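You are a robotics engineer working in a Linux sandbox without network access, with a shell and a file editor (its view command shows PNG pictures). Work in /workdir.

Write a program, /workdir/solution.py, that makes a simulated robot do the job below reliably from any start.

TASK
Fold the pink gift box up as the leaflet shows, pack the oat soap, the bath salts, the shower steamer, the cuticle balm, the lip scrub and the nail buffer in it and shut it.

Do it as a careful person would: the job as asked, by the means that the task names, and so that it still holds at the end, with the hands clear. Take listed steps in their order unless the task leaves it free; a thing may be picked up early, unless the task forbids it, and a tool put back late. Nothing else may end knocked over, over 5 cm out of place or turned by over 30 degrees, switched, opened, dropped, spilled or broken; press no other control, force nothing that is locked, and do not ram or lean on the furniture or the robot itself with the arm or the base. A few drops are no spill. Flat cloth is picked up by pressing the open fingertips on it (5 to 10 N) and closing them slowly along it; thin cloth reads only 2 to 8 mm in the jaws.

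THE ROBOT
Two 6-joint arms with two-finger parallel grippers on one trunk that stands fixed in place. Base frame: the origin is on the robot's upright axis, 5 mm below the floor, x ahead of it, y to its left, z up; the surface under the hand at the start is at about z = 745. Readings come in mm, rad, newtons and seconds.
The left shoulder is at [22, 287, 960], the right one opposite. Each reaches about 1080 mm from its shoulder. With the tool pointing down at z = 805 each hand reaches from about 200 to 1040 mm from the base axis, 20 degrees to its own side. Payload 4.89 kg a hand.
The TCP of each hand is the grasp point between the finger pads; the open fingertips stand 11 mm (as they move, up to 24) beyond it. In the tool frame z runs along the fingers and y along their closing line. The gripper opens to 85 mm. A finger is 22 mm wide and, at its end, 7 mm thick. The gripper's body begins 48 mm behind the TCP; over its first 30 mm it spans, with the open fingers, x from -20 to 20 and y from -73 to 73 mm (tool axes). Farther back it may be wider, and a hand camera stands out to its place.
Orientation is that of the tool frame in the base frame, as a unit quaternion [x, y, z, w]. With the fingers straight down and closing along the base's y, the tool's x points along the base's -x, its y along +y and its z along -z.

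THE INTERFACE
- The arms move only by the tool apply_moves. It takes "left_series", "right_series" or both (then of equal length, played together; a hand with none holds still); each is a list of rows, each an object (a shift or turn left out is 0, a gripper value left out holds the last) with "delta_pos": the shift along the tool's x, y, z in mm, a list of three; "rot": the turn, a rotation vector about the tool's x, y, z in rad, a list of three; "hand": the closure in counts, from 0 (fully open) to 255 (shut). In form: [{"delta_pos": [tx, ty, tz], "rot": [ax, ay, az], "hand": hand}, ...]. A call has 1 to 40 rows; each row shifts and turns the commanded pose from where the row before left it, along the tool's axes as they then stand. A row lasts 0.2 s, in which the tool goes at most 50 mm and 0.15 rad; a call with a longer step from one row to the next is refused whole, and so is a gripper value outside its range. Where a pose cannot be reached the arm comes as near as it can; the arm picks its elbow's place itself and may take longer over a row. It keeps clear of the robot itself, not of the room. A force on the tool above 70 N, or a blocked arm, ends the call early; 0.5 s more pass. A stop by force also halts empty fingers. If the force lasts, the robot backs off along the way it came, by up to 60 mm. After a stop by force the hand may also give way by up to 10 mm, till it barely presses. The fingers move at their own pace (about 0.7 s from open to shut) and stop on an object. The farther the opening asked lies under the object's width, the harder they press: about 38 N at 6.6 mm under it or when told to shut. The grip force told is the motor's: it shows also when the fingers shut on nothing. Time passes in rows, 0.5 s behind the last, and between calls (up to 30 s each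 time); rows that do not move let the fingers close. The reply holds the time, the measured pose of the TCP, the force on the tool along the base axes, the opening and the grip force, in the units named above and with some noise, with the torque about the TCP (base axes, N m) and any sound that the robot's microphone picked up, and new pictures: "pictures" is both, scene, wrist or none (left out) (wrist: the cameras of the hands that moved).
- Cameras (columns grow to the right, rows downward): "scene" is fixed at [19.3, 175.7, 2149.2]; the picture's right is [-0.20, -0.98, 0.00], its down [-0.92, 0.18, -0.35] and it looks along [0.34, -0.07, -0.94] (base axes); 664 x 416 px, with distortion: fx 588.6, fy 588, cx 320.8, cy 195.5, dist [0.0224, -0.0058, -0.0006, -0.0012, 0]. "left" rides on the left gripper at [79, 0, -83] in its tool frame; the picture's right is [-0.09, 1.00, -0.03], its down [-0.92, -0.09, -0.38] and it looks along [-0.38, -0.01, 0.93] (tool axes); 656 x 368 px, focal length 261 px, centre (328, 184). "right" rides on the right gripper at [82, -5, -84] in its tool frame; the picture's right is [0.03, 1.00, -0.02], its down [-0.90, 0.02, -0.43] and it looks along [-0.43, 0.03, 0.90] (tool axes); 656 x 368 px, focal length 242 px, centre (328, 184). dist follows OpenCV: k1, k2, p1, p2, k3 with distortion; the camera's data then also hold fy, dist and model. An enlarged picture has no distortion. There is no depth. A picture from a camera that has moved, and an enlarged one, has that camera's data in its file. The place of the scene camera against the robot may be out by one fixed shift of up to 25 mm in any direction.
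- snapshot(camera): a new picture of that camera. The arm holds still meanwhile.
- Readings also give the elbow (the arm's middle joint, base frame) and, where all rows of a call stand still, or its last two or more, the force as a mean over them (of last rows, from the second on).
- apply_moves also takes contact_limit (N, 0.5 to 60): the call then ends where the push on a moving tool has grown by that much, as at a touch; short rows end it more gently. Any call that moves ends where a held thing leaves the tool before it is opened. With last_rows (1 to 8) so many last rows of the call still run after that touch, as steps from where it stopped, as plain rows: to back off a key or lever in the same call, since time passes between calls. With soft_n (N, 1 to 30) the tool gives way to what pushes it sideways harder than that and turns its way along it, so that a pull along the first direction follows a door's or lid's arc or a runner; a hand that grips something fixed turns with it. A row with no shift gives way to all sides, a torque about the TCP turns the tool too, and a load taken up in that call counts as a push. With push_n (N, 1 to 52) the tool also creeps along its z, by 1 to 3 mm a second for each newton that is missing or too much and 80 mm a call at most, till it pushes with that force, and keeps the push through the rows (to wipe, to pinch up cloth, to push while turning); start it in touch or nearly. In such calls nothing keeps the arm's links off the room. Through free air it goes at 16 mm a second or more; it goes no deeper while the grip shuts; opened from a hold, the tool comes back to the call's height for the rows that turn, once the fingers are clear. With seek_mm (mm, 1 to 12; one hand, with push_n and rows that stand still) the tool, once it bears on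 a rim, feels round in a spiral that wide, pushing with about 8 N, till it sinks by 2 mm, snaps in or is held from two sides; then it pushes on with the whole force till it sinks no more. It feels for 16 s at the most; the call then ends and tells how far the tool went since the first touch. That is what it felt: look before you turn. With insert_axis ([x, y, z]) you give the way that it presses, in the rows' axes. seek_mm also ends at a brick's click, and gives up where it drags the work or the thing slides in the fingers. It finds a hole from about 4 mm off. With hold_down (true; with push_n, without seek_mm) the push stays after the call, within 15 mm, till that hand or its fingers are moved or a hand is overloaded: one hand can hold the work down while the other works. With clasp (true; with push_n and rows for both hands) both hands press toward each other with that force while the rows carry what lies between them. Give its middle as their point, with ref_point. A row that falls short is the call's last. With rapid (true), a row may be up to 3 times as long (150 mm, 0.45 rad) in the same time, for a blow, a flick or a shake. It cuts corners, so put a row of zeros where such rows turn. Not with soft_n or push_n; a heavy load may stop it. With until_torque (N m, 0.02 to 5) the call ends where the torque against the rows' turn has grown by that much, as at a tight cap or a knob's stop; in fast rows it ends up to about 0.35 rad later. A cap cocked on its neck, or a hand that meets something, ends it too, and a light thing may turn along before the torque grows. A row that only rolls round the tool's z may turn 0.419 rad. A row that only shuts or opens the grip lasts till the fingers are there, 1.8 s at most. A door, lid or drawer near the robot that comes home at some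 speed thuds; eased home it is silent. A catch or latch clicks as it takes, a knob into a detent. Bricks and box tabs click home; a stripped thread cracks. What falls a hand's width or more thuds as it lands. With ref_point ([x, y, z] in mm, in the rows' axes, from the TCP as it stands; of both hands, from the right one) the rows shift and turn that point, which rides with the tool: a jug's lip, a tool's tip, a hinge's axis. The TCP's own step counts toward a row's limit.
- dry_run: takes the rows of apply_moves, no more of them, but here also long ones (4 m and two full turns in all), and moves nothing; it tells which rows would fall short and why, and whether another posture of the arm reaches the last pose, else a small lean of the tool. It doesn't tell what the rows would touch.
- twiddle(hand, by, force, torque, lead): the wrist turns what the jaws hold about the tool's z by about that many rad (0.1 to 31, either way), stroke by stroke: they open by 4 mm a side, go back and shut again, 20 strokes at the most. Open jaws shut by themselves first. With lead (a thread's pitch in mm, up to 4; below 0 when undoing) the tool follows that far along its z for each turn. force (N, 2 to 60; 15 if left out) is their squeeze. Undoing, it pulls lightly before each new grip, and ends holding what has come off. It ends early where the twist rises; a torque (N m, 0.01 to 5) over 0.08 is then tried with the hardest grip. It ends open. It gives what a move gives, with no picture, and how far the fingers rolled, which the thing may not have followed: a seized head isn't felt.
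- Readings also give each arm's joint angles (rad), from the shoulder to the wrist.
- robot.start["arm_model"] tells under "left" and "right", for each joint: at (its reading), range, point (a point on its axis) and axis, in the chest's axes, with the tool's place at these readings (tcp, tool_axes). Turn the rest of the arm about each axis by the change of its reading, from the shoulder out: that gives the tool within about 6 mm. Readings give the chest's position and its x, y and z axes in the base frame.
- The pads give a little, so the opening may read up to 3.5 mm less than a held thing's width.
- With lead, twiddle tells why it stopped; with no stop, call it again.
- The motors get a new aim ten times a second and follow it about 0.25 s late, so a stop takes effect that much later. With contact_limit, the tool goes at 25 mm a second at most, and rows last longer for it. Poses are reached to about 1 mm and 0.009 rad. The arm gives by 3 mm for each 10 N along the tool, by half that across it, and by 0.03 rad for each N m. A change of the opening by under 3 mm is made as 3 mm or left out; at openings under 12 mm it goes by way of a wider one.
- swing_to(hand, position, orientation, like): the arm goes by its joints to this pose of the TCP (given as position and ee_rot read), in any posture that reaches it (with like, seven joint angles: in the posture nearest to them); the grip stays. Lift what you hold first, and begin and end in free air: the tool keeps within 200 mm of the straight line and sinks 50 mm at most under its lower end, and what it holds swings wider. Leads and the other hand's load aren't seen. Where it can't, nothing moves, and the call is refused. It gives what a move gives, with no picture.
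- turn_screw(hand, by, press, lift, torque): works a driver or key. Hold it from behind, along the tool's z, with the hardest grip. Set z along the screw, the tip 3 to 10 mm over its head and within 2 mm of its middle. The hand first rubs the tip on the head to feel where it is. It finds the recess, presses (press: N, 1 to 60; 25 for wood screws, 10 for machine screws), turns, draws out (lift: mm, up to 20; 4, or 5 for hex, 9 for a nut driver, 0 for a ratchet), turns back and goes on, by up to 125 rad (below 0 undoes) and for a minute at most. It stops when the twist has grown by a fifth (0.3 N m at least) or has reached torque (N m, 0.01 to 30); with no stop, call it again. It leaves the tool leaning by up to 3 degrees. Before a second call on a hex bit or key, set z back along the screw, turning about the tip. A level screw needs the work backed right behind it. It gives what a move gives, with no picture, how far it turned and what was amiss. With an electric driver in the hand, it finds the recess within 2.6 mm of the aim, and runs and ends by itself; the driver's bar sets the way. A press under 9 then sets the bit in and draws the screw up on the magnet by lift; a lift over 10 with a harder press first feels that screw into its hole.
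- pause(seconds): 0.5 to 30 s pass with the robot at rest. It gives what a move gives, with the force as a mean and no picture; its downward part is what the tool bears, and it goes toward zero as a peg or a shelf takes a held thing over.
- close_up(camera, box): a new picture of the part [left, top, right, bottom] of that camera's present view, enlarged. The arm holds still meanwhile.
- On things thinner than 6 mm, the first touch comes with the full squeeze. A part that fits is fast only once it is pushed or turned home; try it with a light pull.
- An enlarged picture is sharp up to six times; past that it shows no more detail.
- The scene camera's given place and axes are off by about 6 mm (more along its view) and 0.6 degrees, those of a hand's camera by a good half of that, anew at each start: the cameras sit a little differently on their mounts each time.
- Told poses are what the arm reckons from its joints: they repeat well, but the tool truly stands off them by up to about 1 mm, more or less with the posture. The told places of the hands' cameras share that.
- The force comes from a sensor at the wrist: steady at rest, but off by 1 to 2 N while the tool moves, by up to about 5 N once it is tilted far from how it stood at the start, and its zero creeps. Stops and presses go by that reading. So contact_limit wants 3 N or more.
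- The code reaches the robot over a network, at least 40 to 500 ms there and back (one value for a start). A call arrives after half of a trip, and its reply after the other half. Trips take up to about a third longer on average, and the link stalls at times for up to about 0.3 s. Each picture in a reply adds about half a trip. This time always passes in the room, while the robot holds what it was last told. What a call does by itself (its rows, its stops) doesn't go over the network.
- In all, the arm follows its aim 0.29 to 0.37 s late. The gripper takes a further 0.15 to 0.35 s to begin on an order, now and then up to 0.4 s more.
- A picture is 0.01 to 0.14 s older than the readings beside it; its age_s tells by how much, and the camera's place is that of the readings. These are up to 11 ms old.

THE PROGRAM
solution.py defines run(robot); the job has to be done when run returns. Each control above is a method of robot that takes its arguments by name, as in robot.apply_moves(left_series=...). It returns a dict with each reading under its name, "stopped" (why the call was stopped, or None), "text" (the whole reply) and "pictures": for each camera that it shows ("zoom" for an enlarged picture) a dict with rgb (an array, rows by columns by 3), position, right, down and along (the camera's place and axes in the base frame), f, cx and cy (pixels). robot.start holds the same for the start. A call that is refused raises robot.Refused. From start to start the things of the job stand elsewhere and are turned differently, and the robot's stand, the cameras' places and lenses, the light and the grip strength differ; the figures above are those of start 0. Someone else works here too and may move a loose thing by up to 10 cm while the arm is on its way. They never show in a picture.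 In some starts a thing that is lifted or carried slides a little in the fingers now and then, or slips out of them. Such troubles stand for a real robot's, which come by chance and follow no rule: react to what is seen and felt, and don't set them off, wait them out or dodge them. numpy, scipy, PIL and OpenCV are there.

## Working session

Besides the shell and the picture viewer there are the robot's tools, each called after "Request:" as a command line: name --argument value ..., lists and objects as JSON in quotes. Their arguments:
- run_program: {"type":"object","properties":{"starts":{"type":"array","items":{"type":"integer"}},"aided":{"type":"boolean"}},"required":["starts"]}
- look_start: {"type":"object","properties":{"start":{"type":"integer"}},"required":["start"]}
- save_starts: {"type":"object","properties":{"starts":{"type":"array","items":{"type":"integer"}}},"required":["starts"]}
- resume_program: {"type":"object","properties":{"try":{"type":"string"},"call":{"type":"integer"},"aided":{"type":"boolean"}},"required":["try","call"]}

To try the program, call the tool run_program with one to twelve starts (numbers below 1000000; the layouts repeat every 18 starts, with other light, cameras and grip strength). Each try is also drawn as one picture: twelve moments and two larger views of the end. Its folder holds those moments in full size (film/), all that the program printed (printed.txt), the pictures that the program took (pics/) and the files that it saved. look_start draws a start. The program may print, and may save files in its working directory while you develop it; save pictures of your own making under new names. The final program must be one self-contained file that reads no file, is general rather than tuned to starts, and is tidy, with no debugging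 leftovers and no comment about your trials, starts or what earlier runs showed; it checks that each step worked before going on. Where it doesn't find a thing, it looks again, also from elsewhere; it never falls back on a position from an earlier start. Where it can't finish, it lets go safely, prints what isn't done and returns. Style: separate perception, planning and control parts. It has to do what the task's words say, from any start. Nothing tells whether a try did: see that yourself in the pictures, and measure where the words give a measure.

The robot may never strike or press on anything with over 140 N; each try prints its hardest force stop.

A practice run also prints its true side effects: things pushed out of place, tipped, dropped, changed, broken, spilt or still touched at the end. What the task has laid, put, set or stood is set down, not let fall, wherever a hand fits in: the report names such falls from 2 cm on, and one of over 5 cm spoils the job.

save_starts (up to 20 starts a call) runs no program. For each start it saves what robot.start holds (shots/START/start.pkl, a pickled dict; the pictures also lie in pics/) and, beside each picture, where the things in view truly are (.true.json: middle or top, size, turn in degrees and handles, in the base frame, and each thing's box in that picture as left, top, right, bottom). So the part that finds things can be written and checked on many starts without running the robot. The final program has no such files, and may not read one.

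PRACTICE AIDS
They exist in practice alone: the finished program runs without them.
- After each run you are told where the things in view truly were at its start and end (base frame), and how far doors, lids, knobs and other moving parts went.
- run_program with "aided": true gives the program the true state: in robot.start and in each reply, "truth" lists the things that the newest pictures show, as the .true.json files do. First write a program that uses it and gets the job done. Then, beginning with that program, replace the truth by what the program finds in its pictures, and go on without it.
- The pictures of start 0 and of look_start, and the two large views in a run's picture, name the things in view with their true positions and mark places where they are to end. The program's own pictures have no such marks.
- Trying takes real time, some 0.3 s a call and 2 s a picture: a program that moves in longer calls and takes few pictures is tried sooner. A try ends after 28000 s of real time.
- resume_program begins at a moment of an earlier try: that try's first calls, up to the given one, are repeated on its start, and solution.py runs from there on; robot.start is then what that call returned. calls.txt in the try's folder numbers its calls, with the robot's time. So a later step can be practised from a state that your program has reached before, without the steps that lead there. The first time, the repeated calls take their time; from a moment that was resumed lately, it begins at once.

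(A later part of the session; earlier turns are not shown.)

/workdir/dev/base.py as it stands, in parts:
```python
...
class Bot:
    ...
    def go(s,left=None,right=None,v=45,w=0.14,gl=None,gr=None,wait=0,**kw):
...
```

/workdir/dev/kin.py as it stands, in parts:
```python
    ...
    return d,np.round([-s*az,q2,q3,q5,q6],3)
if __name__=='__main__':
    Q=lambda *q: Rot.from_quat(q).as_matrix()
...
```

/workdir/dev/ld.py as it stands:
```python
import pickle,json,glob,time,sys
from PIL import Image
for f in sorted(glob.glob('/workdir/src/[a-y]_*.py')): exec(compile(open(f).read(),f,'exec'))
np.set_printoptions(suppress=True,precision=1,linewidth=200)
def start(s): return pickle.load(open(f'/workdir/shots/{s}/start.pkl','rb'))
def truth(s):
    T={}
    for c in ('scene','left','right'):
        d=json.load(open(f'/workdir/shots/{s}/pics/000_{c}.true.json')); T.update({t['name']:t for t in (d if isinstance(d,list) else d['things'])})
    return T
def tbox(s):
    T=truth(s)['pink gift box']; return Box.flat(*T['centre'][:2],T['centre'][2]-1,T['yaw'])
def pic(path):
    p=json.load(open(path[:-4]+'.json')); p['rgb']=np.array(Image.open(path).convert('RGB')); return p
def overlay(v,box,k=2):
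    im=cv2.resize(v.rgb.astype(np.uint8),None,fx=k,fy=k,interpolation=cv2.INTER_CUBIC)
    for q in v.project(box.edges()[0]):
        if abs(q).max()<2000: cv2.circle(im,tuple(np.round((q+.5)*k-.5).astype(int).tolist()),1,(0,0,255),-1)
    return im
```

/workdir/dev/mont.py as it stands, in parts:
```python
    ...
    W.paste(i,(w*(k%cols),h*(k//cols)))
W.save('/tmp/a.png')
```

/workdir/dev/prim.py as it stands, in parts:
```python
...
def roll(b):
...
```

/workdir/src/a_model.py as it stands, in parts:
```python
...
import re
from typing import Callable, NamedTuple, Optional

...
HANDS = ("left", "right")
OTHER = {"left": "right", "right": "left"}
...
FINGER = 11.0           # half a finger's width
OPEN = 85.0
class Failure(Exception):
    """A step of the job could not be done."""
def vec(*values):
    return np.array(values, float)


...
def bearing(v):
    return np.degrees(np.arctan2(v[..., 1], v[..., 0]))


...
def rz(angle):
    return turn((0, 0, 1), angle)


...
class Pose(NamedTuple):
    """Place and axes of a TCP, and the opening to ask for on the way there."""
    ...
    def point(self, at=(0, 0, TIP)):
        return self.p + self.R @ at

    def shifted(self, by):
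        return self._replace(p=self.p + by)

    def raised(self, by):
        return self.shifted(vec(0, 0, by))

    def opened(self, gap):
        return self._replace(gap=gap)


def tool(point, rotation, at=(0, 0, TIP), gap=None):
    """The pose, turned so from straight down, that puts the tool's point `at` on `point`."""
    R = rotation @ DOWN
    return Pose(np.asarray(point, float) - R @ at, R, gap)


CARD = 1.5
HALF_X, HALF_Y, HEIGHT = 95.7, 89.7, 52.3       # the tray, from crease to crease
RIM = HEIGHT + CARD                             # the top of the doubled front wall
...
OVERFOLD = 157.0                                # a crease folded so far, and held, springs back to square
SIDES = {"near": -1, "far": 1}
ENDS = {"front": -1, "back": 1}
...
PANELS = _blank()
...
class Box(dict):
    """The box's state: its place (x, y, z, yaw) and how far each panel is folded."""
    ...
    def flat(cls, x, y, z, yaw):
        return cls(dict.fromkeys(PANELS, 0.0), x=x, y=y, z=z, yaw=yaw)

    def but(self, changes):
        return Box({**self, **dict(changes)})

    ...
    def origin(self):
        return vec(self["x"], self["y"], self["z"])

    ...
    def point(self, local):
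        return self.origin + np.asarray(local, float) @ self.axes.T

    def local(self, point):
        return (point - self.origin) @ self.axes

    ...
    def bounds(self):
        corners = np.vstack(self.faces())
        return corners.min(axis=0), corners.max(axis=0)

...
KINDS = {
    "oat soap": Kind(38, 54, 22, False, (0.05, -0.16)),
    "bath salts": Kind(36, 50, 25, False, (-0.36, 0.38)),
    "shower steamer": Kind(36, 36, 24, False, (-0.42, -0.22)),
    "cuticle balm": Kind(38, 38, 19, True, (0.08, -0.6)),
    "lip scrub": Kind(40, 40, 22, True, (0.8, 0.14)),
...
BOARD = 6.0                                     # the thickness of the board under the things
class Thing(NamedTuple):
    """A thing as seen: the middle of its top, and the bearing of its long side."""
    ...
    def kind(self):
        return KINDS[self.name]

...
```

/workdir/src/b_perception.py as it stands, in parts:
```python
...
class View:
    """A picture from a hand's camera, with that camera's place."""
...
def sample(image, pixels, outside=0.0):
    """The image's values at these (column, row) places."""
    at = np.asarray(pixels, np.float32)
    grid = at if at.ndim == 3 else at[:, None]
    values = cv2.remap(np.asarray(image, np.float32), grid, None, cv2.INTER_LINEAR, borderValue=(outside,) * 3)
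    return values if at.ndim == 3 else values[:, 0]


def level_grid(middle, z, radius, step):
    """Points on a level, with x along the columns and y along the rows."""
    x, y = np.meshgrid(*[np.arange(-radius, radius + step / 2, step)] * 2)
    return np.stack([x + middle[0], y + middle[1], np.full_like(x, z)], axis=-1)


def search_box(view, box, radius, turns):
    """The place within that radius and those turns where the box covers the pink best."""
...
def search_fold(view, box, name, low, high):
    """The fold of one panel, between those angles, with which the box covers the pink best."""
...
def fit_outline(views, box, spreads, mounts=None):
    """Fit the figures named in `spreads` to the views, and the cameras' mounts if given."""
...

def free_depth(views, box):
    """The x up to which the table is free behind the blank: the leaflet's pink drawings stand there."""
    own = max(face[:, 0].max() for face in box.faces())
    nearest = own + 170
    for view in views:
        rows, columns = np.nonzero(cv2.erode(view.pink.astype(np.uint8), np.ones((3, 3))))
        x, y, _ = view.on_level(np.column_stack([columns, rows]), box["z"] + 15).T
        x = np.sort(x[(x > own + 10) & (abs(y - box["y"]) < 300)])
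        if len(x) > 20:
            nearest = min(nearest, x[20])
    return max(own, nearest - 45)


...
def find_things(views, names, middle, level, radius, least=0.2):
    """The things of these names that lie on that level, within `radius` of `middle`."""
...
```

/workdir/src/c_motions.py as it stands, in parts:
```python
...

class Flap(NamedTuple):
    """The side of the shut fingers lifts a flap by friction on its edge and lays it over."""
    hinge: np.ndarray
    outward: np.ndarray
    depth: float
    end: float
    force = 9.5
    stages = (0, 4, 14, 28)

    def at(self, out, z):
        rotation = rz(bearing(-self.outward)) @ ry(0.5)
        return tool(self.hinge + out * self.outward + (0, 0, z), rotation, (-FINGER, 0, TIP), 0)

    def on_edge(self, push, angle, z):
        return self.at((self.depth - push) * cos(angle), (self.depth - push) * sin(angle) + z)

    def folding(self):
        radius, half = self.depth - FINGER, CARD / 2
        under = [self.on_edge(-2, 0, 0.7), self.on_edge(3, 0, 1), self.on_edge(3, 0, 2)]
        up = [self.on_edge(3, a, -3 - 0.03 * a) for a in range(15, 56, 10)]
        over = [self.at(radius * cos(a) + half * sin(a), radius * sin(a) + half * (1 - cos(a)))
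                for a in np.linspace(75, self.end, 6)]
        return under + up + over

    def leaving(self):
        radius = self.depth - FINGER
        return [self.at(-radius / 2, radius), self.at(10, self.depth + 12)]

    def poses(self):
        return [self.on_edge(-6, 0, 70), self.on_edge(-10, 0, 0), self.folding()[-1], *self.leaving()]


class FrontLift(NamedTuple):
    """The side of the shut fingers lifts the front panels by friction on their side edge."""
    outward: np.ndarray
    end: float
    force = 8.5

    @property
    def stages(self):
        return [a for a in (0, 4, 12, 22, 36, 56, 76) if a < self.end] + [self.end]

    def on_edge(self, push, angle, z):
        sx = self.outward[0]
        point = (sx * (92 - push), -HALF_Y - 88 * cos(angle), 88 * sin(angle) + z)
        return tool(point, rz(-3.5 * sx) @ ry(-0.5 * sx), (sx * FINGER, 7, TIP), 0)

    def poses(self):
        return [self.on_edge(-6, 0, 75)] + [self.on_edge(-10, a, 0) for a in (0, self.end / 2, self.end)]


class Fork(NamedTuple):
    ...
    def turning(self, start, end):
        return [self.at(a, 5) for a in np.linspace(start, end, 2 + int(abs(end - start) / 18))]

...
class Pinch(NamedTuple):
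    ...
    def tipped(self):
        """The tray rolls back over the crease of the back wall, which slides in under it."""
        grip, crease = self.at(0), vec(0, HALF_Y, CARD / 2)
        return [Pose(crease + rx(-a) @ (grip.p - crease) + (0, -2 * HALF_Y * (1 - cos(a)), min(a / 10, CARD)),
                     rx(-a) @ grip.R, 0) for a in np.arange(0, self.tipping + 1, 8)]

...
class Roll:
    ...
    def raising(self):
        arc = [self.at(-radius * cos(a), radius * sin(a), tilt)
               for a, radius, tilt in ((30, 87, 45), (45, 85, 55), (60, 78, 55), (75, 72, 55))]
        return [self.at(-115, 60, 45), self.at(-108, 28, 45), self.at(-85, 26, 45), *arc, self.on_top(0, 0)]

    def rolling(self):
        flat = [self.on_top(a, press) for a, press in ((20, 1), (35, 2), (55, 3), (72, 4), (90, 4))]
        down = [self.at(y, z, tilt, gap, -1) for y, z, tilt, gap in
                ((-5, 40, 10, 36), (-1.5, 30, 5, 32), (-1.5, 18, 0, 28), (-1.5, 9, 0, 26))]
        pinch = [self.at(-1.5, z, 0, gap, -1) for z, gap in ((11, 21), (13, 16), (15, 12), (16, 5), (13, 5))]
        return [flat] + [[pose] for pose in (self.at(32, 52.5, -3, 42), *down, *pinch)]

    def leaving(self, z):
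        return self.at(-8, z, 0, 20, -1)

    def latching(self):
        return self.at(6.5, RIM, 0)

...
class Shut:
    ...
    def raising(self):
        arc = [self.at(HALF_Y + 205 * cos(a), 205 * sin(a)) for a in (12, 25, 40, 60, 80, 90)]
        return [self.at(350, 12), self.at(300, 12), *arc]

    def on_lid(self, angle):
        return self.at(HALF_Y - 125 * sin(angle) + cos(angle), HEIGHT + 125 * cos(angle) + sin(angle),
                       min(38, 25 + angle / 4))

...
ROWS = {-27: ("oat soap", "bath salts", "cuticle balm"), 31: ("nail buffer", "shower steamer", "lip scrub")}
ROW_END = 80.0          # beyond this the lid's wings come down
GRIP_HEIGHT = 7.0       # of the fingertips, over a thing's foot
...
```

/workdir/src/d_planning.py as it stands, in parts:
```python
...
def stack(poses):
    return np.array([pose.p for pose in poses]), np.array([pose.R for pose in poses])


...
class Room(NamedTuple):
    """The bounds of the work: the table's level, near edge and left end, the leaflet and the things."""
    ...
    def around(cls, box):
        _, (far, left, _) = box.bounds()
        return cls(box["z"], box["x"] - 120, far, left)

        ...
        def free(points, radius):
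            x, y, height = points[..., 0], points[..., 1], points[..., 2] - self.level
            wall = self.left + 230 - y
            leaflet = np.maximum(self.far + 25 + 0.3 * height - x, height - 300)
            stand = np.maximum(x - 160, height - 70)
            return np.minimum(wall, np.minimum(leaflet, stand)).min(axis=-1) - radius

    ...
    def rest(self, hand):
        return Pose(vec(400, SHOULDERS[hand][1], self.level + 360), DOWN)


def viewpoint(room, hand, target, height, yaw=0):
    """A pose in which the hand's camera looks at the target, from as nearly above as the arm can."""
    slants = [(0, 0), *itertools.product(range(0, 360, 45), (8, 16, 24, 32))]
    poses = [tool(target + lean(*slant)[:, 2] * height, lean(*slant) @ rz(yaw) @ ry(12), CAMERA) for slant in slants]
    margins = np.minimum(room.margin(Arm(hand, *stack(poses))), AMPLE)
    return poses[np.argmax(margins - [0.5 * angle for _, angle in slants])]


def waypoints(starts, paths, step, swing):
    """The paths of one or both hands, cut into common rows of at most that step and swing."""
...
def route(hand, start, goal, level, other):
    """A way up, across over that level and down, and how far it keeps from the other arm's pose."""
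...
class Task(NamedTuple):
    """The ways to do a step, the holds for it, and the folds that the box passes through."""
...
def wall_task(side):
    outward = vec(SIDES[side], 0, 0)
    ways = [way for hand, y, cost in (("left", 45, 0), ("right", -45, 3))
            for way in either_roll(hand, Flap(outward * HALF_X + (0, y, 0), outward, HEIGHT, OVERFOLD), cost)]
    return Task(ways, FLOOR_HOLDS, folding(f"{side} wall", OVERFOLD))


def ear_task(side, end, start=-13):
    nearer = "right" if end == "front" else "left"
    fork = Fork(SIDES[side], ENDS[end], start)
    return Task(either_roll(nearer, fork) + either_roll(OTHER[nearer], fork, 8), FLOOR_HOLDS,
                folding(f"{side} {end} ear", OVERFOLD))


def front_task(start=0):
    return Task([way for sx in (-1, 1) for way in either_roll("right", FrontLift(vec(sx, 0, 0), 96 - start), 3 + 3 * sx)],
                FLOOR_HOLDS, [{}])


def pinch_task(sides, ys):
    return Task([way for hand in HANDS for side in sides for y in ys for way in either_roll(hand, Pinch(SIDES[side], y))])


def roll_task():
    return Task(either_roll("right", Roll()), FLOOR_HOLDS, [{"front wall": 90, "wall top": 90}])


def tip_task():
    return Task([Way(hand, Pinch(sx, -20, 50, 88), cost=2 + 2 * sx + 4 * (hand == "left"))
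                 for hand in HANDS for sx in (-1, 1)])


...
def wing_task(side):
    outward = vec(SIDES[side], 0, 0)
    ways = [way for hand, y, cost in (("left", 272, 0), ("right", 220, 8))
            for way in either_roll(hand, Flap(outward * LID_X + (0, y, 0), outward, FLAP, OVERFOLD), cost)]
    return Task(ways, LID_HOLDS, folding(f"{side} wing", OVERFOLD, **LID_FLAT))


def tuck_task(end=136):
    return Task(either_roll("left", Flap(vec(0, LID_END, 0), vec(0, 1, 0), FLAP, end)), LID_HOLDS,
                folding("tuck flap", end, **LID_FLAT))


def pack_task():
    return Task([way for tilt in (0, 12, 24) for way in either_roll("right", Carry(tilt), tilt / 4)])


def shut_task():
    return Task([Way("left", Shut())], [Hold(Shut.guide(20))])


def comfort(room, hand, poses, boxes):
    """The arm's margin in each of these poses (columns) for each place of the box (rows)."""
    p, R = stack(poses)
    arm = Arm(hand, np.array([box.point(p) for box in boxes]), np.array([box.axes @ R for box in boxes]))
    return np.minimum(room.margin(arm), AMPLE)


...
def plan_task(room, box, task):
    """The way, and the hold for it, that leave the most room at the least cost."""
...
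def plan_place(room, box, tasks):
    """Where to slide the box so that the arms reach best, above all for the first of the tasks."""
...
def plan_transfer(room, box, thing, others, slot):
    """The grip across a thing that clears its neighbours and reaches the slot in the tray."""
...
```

```bash
cd /workdir && cat > src/e_control.py <<'E'
# ========================================================================= control

GIVE = vec(0.15, 0.15, 0.3)         # how far the arm gives for each newton, along the tool's axes
MOST_ROWS = 40


class Setback(Failure):
    """A motion did not go as planned; it is worth looking and trying again."""


class Arms:
    """Both arms, with the poses that they were last told to keep."""

    def __init__(self, robot):
        self.robot, self.reading = robot, robot.start
        self.aim = {hand: self.pose(hand) for hand in HANDS}
        self.clicks = 0

    def pose(self, hand):
        return Pose(vec(*self.reading[f"{hand}_position"]),
                    Rotation.from_quat(self.reading[f"{hand}_ee_rot"]).as_matrix())

    def force(self, hand):
        return vec(*self.reading[f"{hand}_ft_force"])

    def gap(self, hand):
        return self.reading[f"{hand}_finger_gap"]

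    def picture(self, hand):
        return self.robot.snapshot(camera=hand)["pictures"][hand]

    def wait(self, seconds):
        self.reading = self.robot.pause(seconds=seconds)

    def move(self, paths, step=45, swing=8.4, rest=0, limit=None):
        """Follow the paths and rest some rows. With a limit, tell whether such a push ended the move."""
        tracks = {hand: track + track[-1:] * rest for hand, track in waypoints(self.aim, paths, step, swing).items()}
        hitches = 0
        while any(tracks.values()):
            stopped = self._send({hand: track[:MOST_ROWS] for hand, track in tracks.items()}, limit)
            done = MOST_ROWS
            if stopped:
                self._take_up_again(tracks)
                harmless = "held thing" in stopped or any(f"({hand} hand)" in stopped for hand in {*HANDS} - {*tracks})
                if limit and not harmless and "blocked" not in stopped:
                    return True
                hitches += 1
                if not harmless or hitches > 4:
                    raise Setback(stopped)
                row = re.search(r"row (\d+)", stopped)
                done = int(row[1]) - 1 if row else min(MOST_ROWS, *map(len, tracks.values())) - 1
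            tracks = {hand: track[done:] for hand, track in tracks.items()}
        return False

    def _send(self, tracks, limit):
        arguments = {"contact_limit": limit} if limit else {}
        for hand, track in tracks.items():
            arguments[f"{hand}_series"] = [self._row(hand, pose) for pose in track]
        self.reading = self.robot.apply_moves(**arguments)
        self.clicks += self.reading["text"].count("click")
        return self.reading["stopped"]

    def _row(self, hand, pose):
        aim, row = self.aim[hand], {}
        shift, by = (pose.p - aim.p) @ aim.R, Rotation.from_matrix(aim.R.T @ pose.R).as_rotvec()
        if max(*abs(shift), *abs(by)) > 1e-6:
            row.update(delta_pos=shift.tolist(), rot=by.tolist())
        if pose.gap not in (None, aim.gap):
            row["hand"] = round(255 * (1 - pose.gap / OPEN))
        self.aim[hand] = pose if "hand" in row else pose.opened(aim.gap)
        return row

    def _take_up_again(self, moved):
        """A stop makes both arms keep their measured poses, so a hand that pressed has to press anew."""
        before, self.aim = self.aim, {hand: self.pose(hand) for hand in HANDS}
        for hand in HANDS:
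            if hand not in moved and np.linalg.norm(before[hand].p - self.aim[hand].p) > 2:
                self.move({hand: [before[hand]]}, step=3)


class Hand:
    """One hand at work on the box, with poses and forces in the box's frame."""

    def __init__(self, arms, box, way):
        self.arms, self.box, self.way, self.name = arms, box, way, way.hand
        self.zero = arms.force(self.name)

    def in_base(self, pose):
        return self.box.pose(self.way.pose(pose))

    def move(self, *poses, **how):
        return self.arms.move({self.name: [self.in_base(pose) for pose in poses]}, **how)

    def ease(self, *poses):
        """Go slowly where nothing should be in the way."""
        if self.move(*poses, limit=7):
            raise Setback(f"the {self.name} hand met something")

    def force(self):
        return (self.arms.force(self.name) - self.zero) @ self.box.axes

    def beyond(self, pose):
        """From that pose to where the hand is."""
        return self.box.local(self.arms.pose(self.name).p) - pose.p

    def touch(self, pose, spare):
        """Feel for a surface within `spare` of the pose's height; gives the pose that rests on it."""
        if not (self.move(pose.raised(spare), limit=7) or self.move(pose.raised(-spare - 4), step=2.5, limit=4)):
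            raise Setback(f"the {self.name} hand felt nothing under it")
        return pose.raised(self.beyond(pose)[2])

    def press(self, pose, force):
        self.move(pose.shifted(pose.R @ (GIVE * (vec(0, 0, -force) @ pose.R))), step=3)


def feel_table(hand, motion, push):
    """The height to aim at for the fingertip beside the edge to rest lightly on the table."""
    for z in (-1.5, -2.5, -3.5):
        hand.move(motion.on_edge(push, 0, z), step=2.5)
        if hand.force()[2] > 1.2:
            return z + (hand.force()[2] - 1.5) * GIVE[2]
    return -1.0


def push_edge(hand, motion, push, z):
    """Slide the fingertip against the card's edge till it pushes hard enough to lift it."""
    for _ in range(12):
        hand.move(motion.on_edge(push, 0, z), step=3)
        down = hand.force()[2]
        lacking = motion.force - hand.force() @ motion.outward + 0.6 * max(down, 0)
        if -4 < lacking < 1.2 and down < 4:
            return push, z
        push = min(push + np.clip(lacking / 3, -1, 2.5), 14)
        z += (down - 1.5) * GIVE[2] * (0.8 if down > 1.5 else 0.3)
    raise Setback("the card's edge was not felt")


def follow_edge(hand, motion, push, z):
    """Carry the edge along its arc at an even push; tells whether it is still on the finger."""
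    for start, end in zip(motion.stages, motion.stages[1:]):
        outward = motion.on_edge(0, start, 0).p - motion.on_edge(1, start, 0).p
        more = np.clip((motion.force - hand.force() @ outward) / 4, -1.5, 1.5) if start else 0
        shares = np.linspace(0, 1, 2 + int((end - start) / 6))[1:]
        hand.move(*[motion.on_edge(push + more * s, start + (end - start) * s, z) for s in shares],
                  step=2.4 + start / 20)
        push += more
        carried = np.linalg.norm(hand.force()) > 2.5 and hand.force() @ outward > 1.5
        if not carried:
            break
    else:
        hand.arms.wait(motion.dwell)
    hand.move(motion.on_edge(push - 15, end, z))
    return carried


def lift_edge(hand, motion):
    """Lift a flat panel by its edge; gives how far that edge lay from where it was expected."""
    push = 0.0
    hand.move(motion.on_edge(-9, 0, 12), rest=2)
    hand.zero = hand.arms.force(hand.name)
    for _ in range(8):
        hand.move(motion.on_edge(push - 12, 0, 12), motion.on_edge(push - 9, 0, 4), step=25)
        push, z = push_edge(hand, motion, push, feel_table(hand, motion, push - 9))
        offset = hand.beyond(motion.on_edge(0, 0, 0))
        if follow_edge(hand, motion, push, z):
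            return motion.outward * (offset @ motion.outward) + (0, 0, max(offset[2], -1))
    raise Setback("the card's edge kept slipping off the finger")


def fold_flap(hand, flap, start, dwell):
    if start < 8:
        flap = flap._replace(hinge=flap.hinge + lift_edge(hand, flap))
    hand.move(flap.on_edge(-12, 0, 12), flap.on_edge(-9, 0, 4), step=25)
    hand.move(*flap.folding(), rest=2)
    if dwell:
        hand.arms.wait(dwell)
    hand.move(*flap.leaving())


def turn_ear(hand, fork):
    hand.ease(fork.at(fork.start, 50))
    hand.move(fork.at(fork.start, 5), rest=1)
    hand.move(*fork.turning(fork.start, OVERFOLD))
    hand.arms.wait(14)
    hand.move(*fork.turning(OVERFOLD, 90))
    hand.move(fork.at(90, 20), fork.at(90, 20).raised(55))


def pinch_wall(hand, pinch, place=None):
    """Take a side wall, which sets it upright; tip the tray or slide the box by it, and let go."""
    hand.ease(pinch.at(36))
    hand.move(pinch.at(8), rest=1)
    hand.move(pinch.at(0), rest=3)
    if pinch.tipping:
        hand.move(*pinch.tipped(), rest=5)
        hand.move(*pinch.tipped()[::-1])
    if place:
        hand.box = place
        hand.move(pinch.at(0), step=15, swing=3)
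    hand.move(pinch.at(36), rest=1)
    hand.move(pinch.at(36).raised(65))


def roll_front(hand, roll):
    hand.move(*roll.raising(), step=15)
    for leg in roll.rolling():
        hand.move(*leg, step=6, swing=4.6, rest=1)
        if np.linalg.norm(hand.force()) > 28:
            raise Setback("the front wall jammed")
    hand.move(roll.leaving(15), rest=3)
    hand.move(roll.leaving(80))


def latch_front(hand, roll):
    hand.move(roll.latching().raised(22), rest=3)
    hand.press(hand.touch(roll.latching(), 3), 12)
    hand.move(roll.latching().raised(30))


def shut_lid(hand, shut):
    guide = Hand(hand.arms, hand.box, Way(OTHER[hand.name], shut))
    rim = guide.touch(shut.guide(30), 3).p - shut.guide(30).p
    guide.move(shut.guide(30, 2.8).shifted(rim), step=2)
    hand.move(*shut.raising(), step=25)
    hand.move(*[shut.on_lid(angle) for angle in (10, 20, 30, 40, 50, 58)], step=15)
    for angle, tilt in ((60, 20), (63, 12), (68, 10), (73, 14), (78, 26)):
        hand.arms.move({hand.name: [hand.in_base(shut.on_lid(angle))],
                        guide.name: [guide.in_base(shut.guide(tilt, 2.8).shifted(rim))]}, swing=4.6)
    guide.move(shut.guide(26).shifted((0, -3, 3)), shut.guide(26).shifted((0, -50, 30)))
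    for angle in (83, 88, 90):
        hand.move(shut.on_lid(angle), step=4)
        if np.linalg.norm(hand.force()) > 12:
            break
    hand.arms.wait(8)
    hand.move(shut.on_lid(90).raised(60), step=15)

E
python3 - <<'E'
p='/workdir/src/c_motions.py'; s=open(p).read()
s=s.replace("    force = 9.5\n","    force, dwell = 9.5, 1\n").replace("    force = 8.5\n","    force, dwell = 8.5, 6\n")
s=s.replace("self.on_edge(-6, 0, 70), self.on_edge(-10, 0, 0)","self.on_edge(-9, 0, 70), self.on_edge(-12, 0, 0)").replace("[self.on_edge(-6, 0, 75)] + [self.on_edge(-10, a, 0)","[self.on_edge(-9, 0, 75)] + [self.on_edge(-12, a, 0)")
open(p,'w').write(s)
E
cat > src/f_job.py <<'E'
# ============================================================================= job

TRIES = 4


class Bench:
    """The arms at the table, and what is known of the box and of the things round it."""

    def __init__(self, robot):
        self.arms = Arms(robot)
        self.mounts = {hand: np.zeros(6) for hand in HANDS}
        self.box = Box.flat(550.0, 200.0, 742.0, 0.0)
        self.room = Room.around(self.box)
        self.things = {}
        self.busy = set()

    def travel(self, hand, goal):
        """Take a hand over everything to a pose; the other hand makes way if it is free."""
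        level, other = max(self.box.bounds()[1][2], self.room.level + RIM) + 25, OTHER[hand]
        path, clearance = route(hand, self.arms.aim[hand], goal, level, self.arms.aim[other])
        if clearance < AMPLE and not self.busy:
            self.busy = {hand}
            self.travel(other, self.room.rest(other))
            self.busy = set()
            path, clearance = route(hand, self.arms.aim[hand], goal, level, self.arms.aim[other])
        if clearance < -AMPLE:
            raise Setback(f"the {hand} hand has no free way")
        self.arms.move({hand: path}, rest=1)

    def hands_up(self):
        """Let go, and lift the hands off the box, the higher one first."""
        self.busy = set()
        for hand in sorted(HANDS, key=lambda name: -self.arms.aim[name].p[2]):
            aim = self.arms.aim[hand]
            lacking = self.room.level + RIM + 15 - aim.point()[2]
            if lacking > 10:
                self.arms.move({hand: [aim.raised(lacking)]}, step=20)

    def view(self, hand):
        return View(hand, self.arms.picture(hand), self.mounts[hand])

    def look(self, hand, target, height, yaw=0):
        self.travel(hand, viewpoint(self.room, hand, target, height, yaw))
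        return self.view(hand)

    def find_blank(self):
        level = self.room.level
        self.arms.move({hand: [aim.raised(max(0, level + 370 - aim.p[2])).opened(0)]
                        for hand, aim in self.arms.aim.items()})
        self.arms.move({hand: [self.room.rest(hand)] for hand in HANDS})
        for x, y in ((550, 200), (400, 200), (720, 200), (550, 0), (550, 400)):
            view = self.look("left", vec(x, y, level), 500)
            box = search_box(view, Box.flat(x, y, level, 0), 350, range(-60, 61, 3))
            fit = fit_outline([view], box, {"x": 30, "y": 30, "z": 10, "yaw": 5})
            if fit.good:
                self.box, self.room = fit.box, Room.around(fit.box)
                return view
        raise Failure("the blank is not in sight")

    def survey(self):
        """Find the blank and the things, feel the table's level and learn how the cameras sit."""
        first = self.find_blank()
        self.perform(Task([Way(hand, Probe()) for hand in HANDS]), self.feel_level)
        for _ in range(TRIES):
            middle = self.box.point((0, 60, 0))
            views = [self.look("left", middle, 360, yaw) for yaw in (-80, 0, 80)]
            views += [self.look("right", self.box.point((-30, -60, 0)), 360, yaw) for yaw in (90, 0, -50)]
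            box = search_box(views[1], self.box, 130, range(-30, 31, 2))
            fit = fit_outline(views, box, {"x": 30, "y": 30, "yaw": 5}, self.mounts)
            if fit.good and fit.share > 0.85:
                break
        else:
            raise Failure("the views of the blank do not agree")
        self.box, self.mounts = fit.box, fit.mounts
        self.room = Room.around(self.box)._replace(far=free_depth([first] + views, self.box))
        self.look_for(list(KINDS))

    def feel_level(self, hand, probe):
        self.box["z"] += hand.touch(probe.at(0), 14).point()[2] - CARD
        self.room = Room.around(self.box)

    def look_for(self, names):
        """Find these things, which lie beside the box, looking from one place after another."""
        known = [thing.top for thing in self.things.values()] or [self.box.origin - (0, 400, 0)]
        middle, found = vec(*np.mean(known, axis=0)[:2], self.room.level), {}
        for shift in ((0, 0), (120, 0), (-120, 0), (0, -200), (0, 200)):
            target = middle + (*shift, 0)
            views = [self.look("right", target + (0, aside, 0), 360) for aside in (50, -50)]
            for name, thing in find_things(views, names, target, self.room.level + BOARD, 240, 0.3).items():
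                found[name] = max(thing, found.get(name, thing), key=lambda t: t.score)
            if len(found) == len(names):
                self.things = found
                self.room = self.room._replace(things=np.array([thing.top for thing in found.values()]))
                return
        raise Failure(f"not in sight: {', '.join(sorted({*names} - {*found}))}")

    def inspect(self, y=0, **sought):
        """Look at the box from above its spine, to renew its place and folds; `sought` folds may lie in a range."""
        for aside, height, yaw in ((0, 320, 0), (0, 380, -60), (-60, 440, 40)):
            target = self.box.point((aside, y, 0))
            if np.linalg.norm(self.arms.aim["right"].p[:2] - self.box.origin[:2]) < 330:
                self.travel("right", self.room.rest("right"))
            view = self.look("left", target, height, yaw)
            fit = locate(view, self.box, sought)
            if fit.good:
                moved, self.box = np.linalg.norm(fit.box.origin - self.box.origin), fit.box
                if moved < 30:
                    return
        raise Failure("the box is not to be made out")

    def confirm(self):
        """Make sure, from where the hands are, that the box has not been moved."""
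        fit = fit_outline([self.view(hand) for hand in self.busy], self.box, {"x": 8, "y": 8, "yaw": 2, "floor": 0.1 + self.box["floor"] / 4})
        if fit.share < 0.45:
            raise Setback("the box is not where it was")
        if fit.good and np.linalg.norm(fit.box.origin - self.box.origin) > 3:
            self.box = fit.box

    def perform(self, task, work, check=False):
        """Have one hand hold the box down, if the task asks for it, and the other do the work."""
        way, hold, margin = plan_task(self.room, self.box, task)
        if margin < -AMPLE:
            raise Failure("the hands have no room")
        try:
            if hold:
                holder = OTHER[way.hand]
                self.travel(holder, self.box.pose(hold.raised(RIM + 15 + 2 * self.box["back wall"])))
                self.busy.add(holder)
                if task.passes:
                    self.hold_down(Hand(self.arms, self.box, Way(holder, None)), hold)
            self.travel(way.hand, self.box.pose(way.poses()[0]))
            self.busy.add(way.hand)
            if check:
                self.confirm()
            work(Hand(self.arms, self.box, way), way.motion)
        finally:
            self.hands_up()

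    def hold_down(self, hand, hold):
        resting = hand.touch(hold, 3)
        if resting.p[2] > hold.p[2] + 5:
            raise Setback("the holding hand did not come down on flat card")
        hand.press(resting, 32)
        if hold.point()[1] > HALF_Y:
            self.box = self.box.but(LID_FLAT)


class Job(Bench):
    """The steps of the job; each one looks at its result and tries again if need be."""

    def attempt(self, task, work):
        """Do a task once, sliding the box first if it is out of reach; tells whether all went as planned."""
        try:
            if plan_task(self.room, self.box, task).margin < 0:
                self.make_room([task])
            self.perform(task, work, check=True)
            return True
        except Setback as setback:
            print(f"setback: {setback}")
            return False

    def make_room(self, tasks):
        standing = [side for side in SIDES if self.box[f"{side} wall"] > 75]
        place = plan_place(self.room, self.box, tasks) if standing else self.box
        if place == self.box:
            return
        ways = [way._replace(cost=way.cost - comfort(self.room, way.hand, way.poses(), [place]).min())
                for way in pinch_task(standing, (0, -45, 45)).ways]
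        try:
            self.perform(Task(ways), partial(pinch_wall, place=place), check=True)
            self.box = place
        except Setback as setback:
            print(f"setback: {setback}")
        self.inspect()

    def fold(self, name, wanted, plan, y=0):
        """Fold a panel till it rests between the wanted angles; `plan` gives the task and the work for a try."""
        for _ in range(TRIES):
            before = self.box
            done = self.attempt(*plan(self.box[name]))
            self.box = self.box.but({key: before[key] for key in LID_FLAT})
            if done:
                self.box = self.box.but({name: np.mean(wanted)})
            self.inspect(y, **{name: (-30 if "ear" in name else 0, wanted[1])})
            if wanted[0] <= self.box[name] <= wanted[1]:
                return
        raise Failure(f"the {name} rests at {self.box[name]:.0f} degrees")

    def fold_sides(self):
        first = max(SIDES, key=lambda side: plan_task(self.room, self.box, wall_task(side)).margin)
        second, = {*SIDES} - {first}
        for side in (first, second):
            self.fold(f"{side} wall", (86, 100),
                      lambda start: (wall_task(side), partial(fold_flap, start=start, dwell=18)))
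            if side == first:
                self.make_room([wall_task(second), front_task(), roll_task()]
                               + [ear_task(*ear) for ear in itertools.product(SIDES, ENDS)])

    def fold_ears(self, end):
        for side in ("far", "near"):
            self.fold(f"{side} {end} ear", (60, 120), lambda start: (ear_task(side, end, start), turn_ear))

    def square_sides(self):
        for side in SIDES:
            self.fold(f"{side} wall", (87, 92.5), lambda start: (pinch_task([side], [-50]), pinch_wall))

    def fold_front(self):
        self.fold("front wall", (29, 55), lambda start: (front_task(start), lift_edge))
        self.square_sides()

        def roll_and_latch(hand, roll):
            roll_front(hand, roll)
            latch_front(hand, roll)

        self.attempt(roll_task(), roll_and_latch)
        self.box = self.box.but({"front wall": 90, "wall top": 90, "inner wall": 90})
        self.inspect()
        if not self.arms.clicks:
            raise Failure("the inner wall did not click home")

    def fold_back(self):
        self.make_room([wing_task("near"), wing_task("far"), tuck_task(), tip_task(), pack_task(), shut_task()])
        self.fold("back wall", (10, 34), lambda start: (tip_task(), pinch_wall), 200)

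    def fold_lid_flaps(self):
        for side in SIDES:
            self.fold(f"{side} wing", (87, 101),
                      lambda start: (wing_task(side), partial(fold_flap, start=start, dwell=12)), 220)
        self.fold("tuck flap", (60, 82), lambda start: (tuck_task(), partial(fold_flap, start=start, dwell=2 * (start > 8))), 220)

    def sight(self, name, pick):
        """Look at a thing from just above it; gives it as seen there, or None."""
        self.travel("right", pick.shifted(-75 * pick.R[:, 2]))
        found = find_things([self.view("right")], [name], self.things[name].top, self.room.level + BOARD, 25)
        return found.get(name)

    def transfer(self, name, slot):
        others = [thing for thing in self.things.values() if thing.name != name]
        return plan_transfer(self.room, self.box, self.things[name], others, slot)

    def pack_thing(self, name, slot):
        thing = self.sight(name, self.transfer(name, slot).pick)
        if thing is None:
            raise Setback(f"the {name} is not where it was")
        self.things[name] = thing
        pick, put, _ = self.transfer(name, slot)
        hand = Hand(self.arms, Box.flat(0, 0, 0, 0), Way("right", None))
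        hand.move(pick.raised(60), pick.raised(35))
        resting = hand.touch(pick.raised(FINGER * abs(pick.R[2, 0]) - GRIP_HEIGHT), 6)
        under = resting.p[2] - pick.p[2] - FINGER * abs(pick.R[2, 0]) + GRIP_HEIGHT
        if under > 6:
            raise Setback(f"a finger came down on something beside the {name}")
        pick = pick.raised(under)
        hand.move(pick, step=5)
        hand.move(pick.opened(0), rest=2)
        width = self.arms.gap("right")
        hand.move(pick.raised(70).opened(0), step=20)
        if abs(self.arms.gap("right") / thing.kind.width - 1) > 0.3:
            raise Setback(f"the {name} is not in the hand")
        entry = put.shifted(self.box.axes @ (-6, 0, 0)).opened(0)
        self.travel("right", entry.raised(70))
        if self.arms.gap("right") < width - 6:
            raise Setback(f"the {name} slipped out")
        hand.move(entry.raised(35), step=15)
        down = hand.touch(entry, 5).p[2] - entry.p[2]
        if down > 12:
            raise Setback(f"the {name} came down on something")
        hand.move(entry.raised(down + 1.5), put.raised(down + 1).opened(0), step=4)
        hand.move(put.raised(down + 1).opened(width + 10), rest=2)
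        hand.move(put.raised(70).opened(None), step=20)

    def pack(self):
        self.look_for(list(KINDS))
        ends = dict.fromkeys(ROWS, ROW_END)
        for _ in range(len(KINDS) + 2 * TRIES):
            slots = {name: vec(ends[y] - 0.52 * KINDS[name].length, y, CARD)
                     for y, names in ROWS.items() for name in names if name in self.things}
            name = max(slots, key=lambda n: self.transfer(n, slots[n]).score)
            try:
                self.pack_thing(name, slots[name])
                del self.things[name]
                ends[slots[name][1]] -= 1.04 * KINDS[name].length + 5
            except Setback as setback:
                print(f"setback: {setback}")
                self.hands_up()
                self.look_for(list(self.things))
            if not self.things:
                return
        raise Failure(f"not packed: {', '.join(self.things)}")

    def shut(self):
        self.inspect(60)
        self.attempt(shut_task(), shut_lid)
        self.box = self.box.but({"back wall": 90, "lid": 90, "tuck flap": 90})
        self.inspect()

    def steps(self):
        return [("find the blank and the things", self.survey),
                ("fold the side walls up", self.fold_sides),
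                ("turn the front ears in", partial(self.fold_ears, "front")),
                ("fold the front wall over the ears", self.fold_front),
                ("turn the back ears in", partial(self.fold_ears, "back")),
                ("fold the back wall", self.fold_back),
                ("fold the lid's wings and tuck flap", self.fold_lid_flaps),
                ("pack the things", self.pack),
                ("shut the lid", self.shut)]

    def withdraw(self):
        self.hands_up()
        for hand in HANDS:
            self.travel(hand, self.room.rest(hand))


def run(robot):
    job = Job(robot)
    steps = job.steps()
    try:
        while steps:
            steps[0][1]()
            print(f"done: {steps.pop(0)[0]}")
    except (Failure, robot.Refused) as reason:
        print(f"not done, because {reason}: {'; '.join(name for name, _ in steps)}")
    try:
        job.withdraw()
    except (Failure, robot.Refused) as reason:
        print(f"the hands stay where they are, because {reason}")
E
python3 - <<'E'
p='/workdir/src/a_model.py'; s=open(p).read()
s=s.replace("from typing import Callable, NamedTuple, Optional","from functools import partial\nfrom typing import NamedTuple, Optional")
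open(p,'w').write(s)
p='/workdir/src/c_motions.py'; s=open(p).read()
s=s.replace('''class Flap(NamedTuple):''','''class Probe:
    """The shut fingertips feel for the middle of the floor."""

    @staticmethod
    def at(z):
        return tool((0, 0, z), rz(0), gap=0)

    def poses(self):
        return [self.at(25), self.at(0)]


class Flap(NamedTuple):''')
open(p,'w').write(s)
p='/workdir/src/b_perception.py'; s=open(p).read()
s=s.replace('''def free_depth(''','''def locate(view, box, sought):
    """Fit the box's place and folds to a view from above; `sought` gives ranges for uncertain folds."""
    def fit_from(guess):
        for name, (low, high) in sought.items():
            guess = search_fold(view, guess, name, low, high)
        spreads = {"x": 10, "y": 10, "yaw": 3}
        for name, panel in PANELS.items():
            if name in sought or ("ear" in name and guess[name] < 60 < guess[panel.parent]):
                spreads[name] = 12
            elif guess[name] > 5 and "ear" not in name:
                spreads[name] = 1.5
        return fit_outline([view], guess, spreads)

    fit = fit_from(box)
    if fit.share < 0.85:
        fit = max(fit, fit_from(search_box(view, box, 130, range(-40, 41, 2))), key=lambda f: f.share)
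    return fit


def free_depth(''')
open(p,'w').write(s)
E
```

```text
(no output)
```

```bash
cd /workdir && cat > dev/fake.py <<'E'
exec(open('/workdir/dev/ld.py').read())
V='-v' in sys.argv
class FakeRobot:
    Refused=KeyError
    def __init__(s,n): s.start=start(n)
class FArms(Arms):
    job=None; worst={}; rows=0
    def move(s,paths,step=45,swing=8.4,rest=0,limit=None):
        tr=waypoints(s.aim,paths,step,swing); s.rows+=len(next(iter(tr.values())))+3+rest
        for h,t in tr.items():
            a=Arm(h,*stack(t)); o=s.aim[OTHER[h]]
            for k,v in (('room',s.job.room.margin(a).min()),('clear',a.clearance(Arm(OTHER[h],o.p,o.R)) if len(tr)==1 else 99)):
                s.worst[k]=min(s.worst.get(k,99),v)
        for h,t in tr.items(): s.aim[h]=t[-1]
        return False
class FJob(Job):
    def __init__(s,n):
        Job.__init__(s,FakeRobot(n)); s.arms=FArms(FakeRobot(n)); s.arms.job=s; s.arms.clicks=1; s.out=[]
        s.box=tbox(n); T=truth(n)
        s.things={k:Thing(k,vec(*T[k]['centre'][:2],T[k]['foot_top_z'][1]),T[k]['yaw']+90,1,1) for k in KINDS if k in T}
        s.room=Room.around(s.box)._replace(things=np.array([t.top for t in s.things.values()]))
        s.room=s.room._replace(far=max(s.room.far,FOOT[n%18]-35))
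        for h in HANDS: s.arms.aim[h]=s.room.rest(h)
    def inspect(s,y=0,**k):
        if np.linalg.norm(s.arms.aim["right"].p[:2] - s.box.origin[:2]) < 330: s.travel("right", s.room.rest("right"))
        s.travel('left',viewpoint(s.room,'left',s.box.point((0,y,0)),320))
    def confirm(s): pass
    def look_for(s,n): pass
    def hold_down(s,hand,hold):
        hand.move(hold)
        if hold.point()[1] > HALF_Y: s.box = s.box.but(LID_FLAT)
    def perform(s,task,work,check=False):
        p=plan_task(s.room,s.box,task); place=getattr(work,'keywords',{}).get('place')
        def w(hand,m):
            hand.move(*m.poses())
            if place: hand.box=place; hand.move(*m.poses()[::-1])
        Job.perform(s,task,w,check)
        W=s.arms.worst; t=f"{type(p.way.motion).__name__}{'' if not place else [round(place[k]-s.box[k]) for k in PLACE]}:{p.way.hand[0]}{'f'*p.way.flipped}{p.margin:.0f}"
        if V and p.hold: t+=f" hold{np.round(p.hold.point()[:2]).tolist()} to{bearing(-p.hold.R[:,2]):.0f}/{np.degrees(np.arccos(-p.hold.R[2,2])):.0f} cam{bearing(p.hold.R[:,0]):.0f}"
        if min(W.values())<min(p.margin-3,5): t+=f"(r{W['room']:.0f} c{W['clear']:.0f})"
        s.out.append(t); W.clear()
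    def pack_thing(s,name,slot):
        t=s.transfer(name,slot); s.out.append(f"{name.split()[1]}{t.score:.0f}/{np.degrees(np.arccos(-t.put.R[2,2])):.0f}")
        s.travel('right',t.pick.raised(60)); s.travel('right',t.put.raised(60))
FOOT=json.load(open('/workdir/dev/foot.json'))
if __name__=='__main__':
  for n in [int(a) for a in sys.argv[1:] if a!='-v'] or range(18):
    t=time.time(); j=FJob(n)
    try:
        for name,f in j.steps()[1:]: f()
    except Failure as e: j.out.append(f'FAIL {e}')
    print(n,('\n' if V else ' ').join(j.out).replace(', ',','),f'{time.time()-t:.0f}s rows={j.arms.rows}',flush=True)
E
cat > /tmp/t.py <<'E'
exec(open('dev/ld.py').read())
ims=[]
for s in range(18):
    p=start(s)['pictures']['scene']; b=tbox(s); v=View('scene',p,np.zeros(6))
    g=level_grid(b.origin,b['z'],560,3.5)[:,90:300]
    q=(g-v.position)@v.axes
    K=np.array([[p['f'],0,p['cx']],[0,p.get('fy',p['f']),p['cy']],[0,0,1.]])
    px=cv2.projectPoints(q.reshape(-1,3),np.zeros(3),np.zeros(3),K,np.array(p.get('dist',[0]*5),float))[0].reshape(g.shape[:2]+(2,))
    im=sample(v.rgb,px).astype(np.uint8)
    im=np.ascontiguousarray(im.transpose(1,0,2)[::-1,::-1])
    for d in (-120,200,300): 
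        r=int(209-(560+d)/3.5+90); im[r,::4]=(255,255,0)
    cv2.putText(im,str(s),(3,14),0,.5,(0,0,255),2); ims.append(im)
Image.fromarray(np.vstack([np.hstack(ims[i:i+6]) for i in (0,6,12)])).save('/tmp/a.png')
E
python3 /tmp/t.py
```

```text
(no output)
```

View /tmp/a.png

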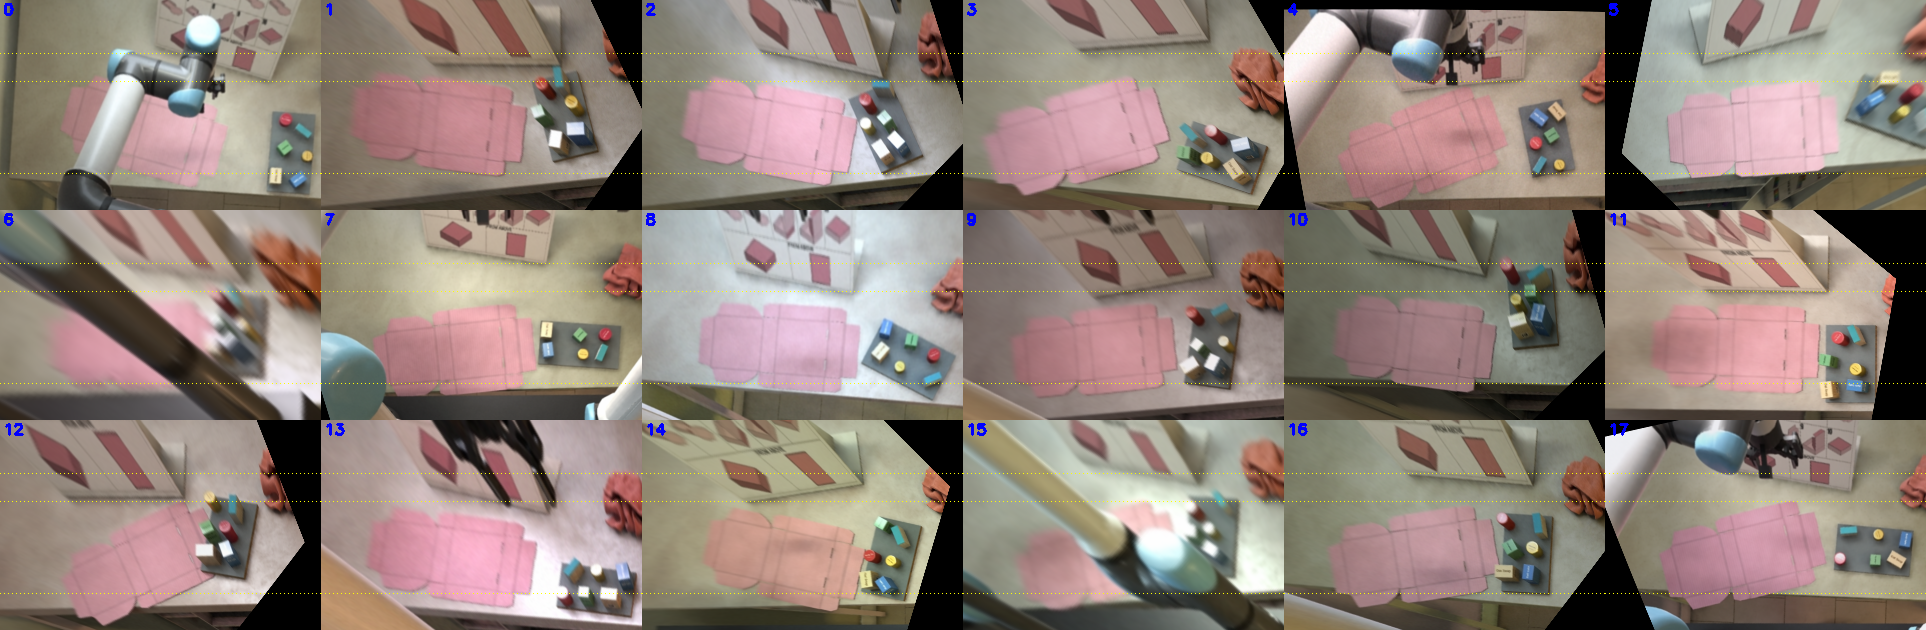

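```bash
cd /workdir && python3 - <<'E'
exec(open('dev/ld.py').read())
d=[205,250,215,315,170,260,220,300,200,180,260,200,210,185,200,270,255,235]
json.dump([tbox(s)['x']+d[s] for s in range(18)],open('dev/foot.json','w'))
E
python3 dev/fake.py 9 -v
```

```text
9 Flap:l20 hold[0.0,-29.0] to-90/35 cam180
Pinch[-40,0,-8]:l20
Flap:lf20 hold[0.0,-29.0] to-90/35 cam180
Fork:r20 hold[-35.0,59.0] to90/35 cam180
Fork:r20 hold[0.0,29.0] to90/35 cam180
FrontLift:r20 hold[-10.0,0.0] to-0/20 cam180
Pinch:l20
Pinch:l20
Roll:r20 hold[0.0,29.0] to90/35 cam180
Fork:l0 hold[0.0,7.0] to-90/20 cam180
Fork:l16 hold[35.0,-25.0] to-90/20 cam90
Pinch[0,-40,0]:l20
Pinch:r20(r51 c0)
Flap:l20 hold[0.0,179.0] to-90/20 cam180(r50 c-6)
Flap:lf20 hold[0.0,179.0] to-90/20 cam180
Flap:l20 hold[0.0,179.0] to-90/20 cam180
balm73/0
scrub73/0
salts72/0
steamer72/0
soap72/0
buffer72/0
Shut:l20 hold[0.0,-90.0] to-90/20 cam-90 7s rows=1929
```

```bash
cd /workdir && (python3 dev/fake.py 0 1 2 3 4 5 6 7 8 > /tmp/o1 2>&1 &  python3 dev/fake.py 10 11 12 13 14 15 16 17 > /tmp/o2 2>&1; wait); cat /tmp/o1 /tmp/o2 | sed -E 's/(Flap|Fork|Pinch|FrontLift|Roll|Shut):([lr]f?)20 /\2 /g; s/[a-z]+(6[5-9]|7[0-9])\/0 //g'
```

```text
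0 l Pinch[0,0,8]:l20 lf r r r l l r Fork:l0 Fork:l17 Pinch:r20(r14 c-25) FAIL the left hand has no free way 7s rows=1132
1 l lf Fork:r14 r r l l r Fork:l0 Fork:l16 Pinch[-40,-40,0]:l20 Pinch:r20(r35 c-6) Flap:l20(r3 c-14) Flap:lf20(r-18 c23) Flap:l20(r-18 c38) Shut:l20(r-21 c65) 6s rows=1957
2 l Pinch[-40,0,8]:l20 lf Fork:l0 Fork:r20(r40 c0) r l l r Fork:l0 Fork:l16(r-0 c6) Pinch[0,-80,0]:l20 r Flap:l20(r-1 c0) lf l scrub70/12 salts54/0 Shut:l20(r-2 c61) 6s rows=2048
3 l lf Fork:r18 r r l l r Fork:l0 Fork:l16 r Flap:l20(r29 c0) lf l steamer69/12 l 7s rows=1875
setback: the right hand has no free way
setback: the right hand has no free way
setback: the right hand has no free way
setback: the right hand has no free way
4 l lf r r r l l r Fork:l0 Fork:l16 Pinch[20,0,0]:l20 r FAIL the near wing rests at 0 degrees 25s rows=1292
5 l lf r r r l l r Fork:l0 Fork:l16 Pinch[-40,0,0]:l20 Pinch:r20(r31 c-4) Flap:l20(r-1 c-10) lf l Shut:l20(r1 c53) 7s rows=1917
6 l Pinch[-20,0,0]:l20 lf r r r l l r Fork:l0 Fork:l16 Pinch[60,-80,8]:l20 r l lf l l 11s rows=1824
setback: the right hand has no free way
setback: the right hand has no free way
setback: the right hand has no free way
setback: the right hand has no free way
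7 lf Pinch[80,0,-8]:l20 l r r r l l r Fork:l0 Fork:l16 Pinch[0,0,8]:l20 Pinch:r20(r44 c-6) FAIL the near wing rests at 0 degrees 25s rows=1377
8 Flap:r20(r37 c-11) Flap:rf-3 Fork:r20(r65 c0) r r l l r Fork:l0 Fork:l17 Pinch[-40,-40,0]:l20 Pinch:r20(r26 c-24) FAIL the left hand has no free way 8s rows=1123
10 l Pinch[-40,0,0]:l20 lf r r r l l r Fork:l0 Fork:l16 Pinch[-20,-40,8]:l20 r Flap:l20(r13 c3) Flap:lf20(r-16 c23) Flap:l20(r-16 c38) scrub70/12 Shut:l20(r-20 c58) 7s rows=2004
11 r Pinch[-20,0,0]:l20 Flap:rf16 r r r l l r Fork:l0 Fork:r0 Pinch[0,-40,8]:l20(r40 c0) Pinch:r20(r37 c-15) FAIL the left hand has no free way 10s rows=1151
12 r Pinch[-80,-40,-16]:l20(r-8 c45) lf r r r l l r Fork:l0(r-5 c0) Fork:l16(r-5 c7) r Flap:l20(r-5 c0) Flap:lf20(r-5 c23) Flap:l20(r-5 c38) buffer70/12 balm62/24 Shut:l6(r-8 c49) 8s rows=1923
13 l Pinch[-60,-40,8]:l20 Flap:lf15 Fork:l0 Fork:r20(r23 c0) r l l Pinch[20,-40,-16]:l20 Roll:r15 Fork:l0 Fork:l16 Pinch[-20,-40,16]:l20 l Flap:l6 Flap:lf11(r-15 c33) Flap:l11(r-15 c38) salts70/12 scrub67/24 buffer69/12 Shut:l20(r-24 c72) 6s rows=2136
14 rf Pinch[0,0,8]:l20 r r r r l l r Fork:l0 Fork:r0 Pinch[0,0,8]:l20(r54 c0) Pinch:r20(r30 c-18) FAIL the left hand has no free way 11s rows=1129
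15 l Pinch[20,0,0]:l20 lf Fork:r14 r r l l r Fork:l0 Fork:l16 r Pinch[100,-80,-8]:l20 l Pinch[-40,0,0]:l20 lf l l 15s rows=1884
16 l lf r r r l l r Fork:l0 Fork:l16 Pinch[60,0,0]:l20 r l lf l l 8s rows=1837
17 r lf Fork:r14 r r l l r Fork:l0 Fork:r3 Pinch[20,0,0]:l20(r68 c0) r FAIL the hands have no room 15s rows=1136
```

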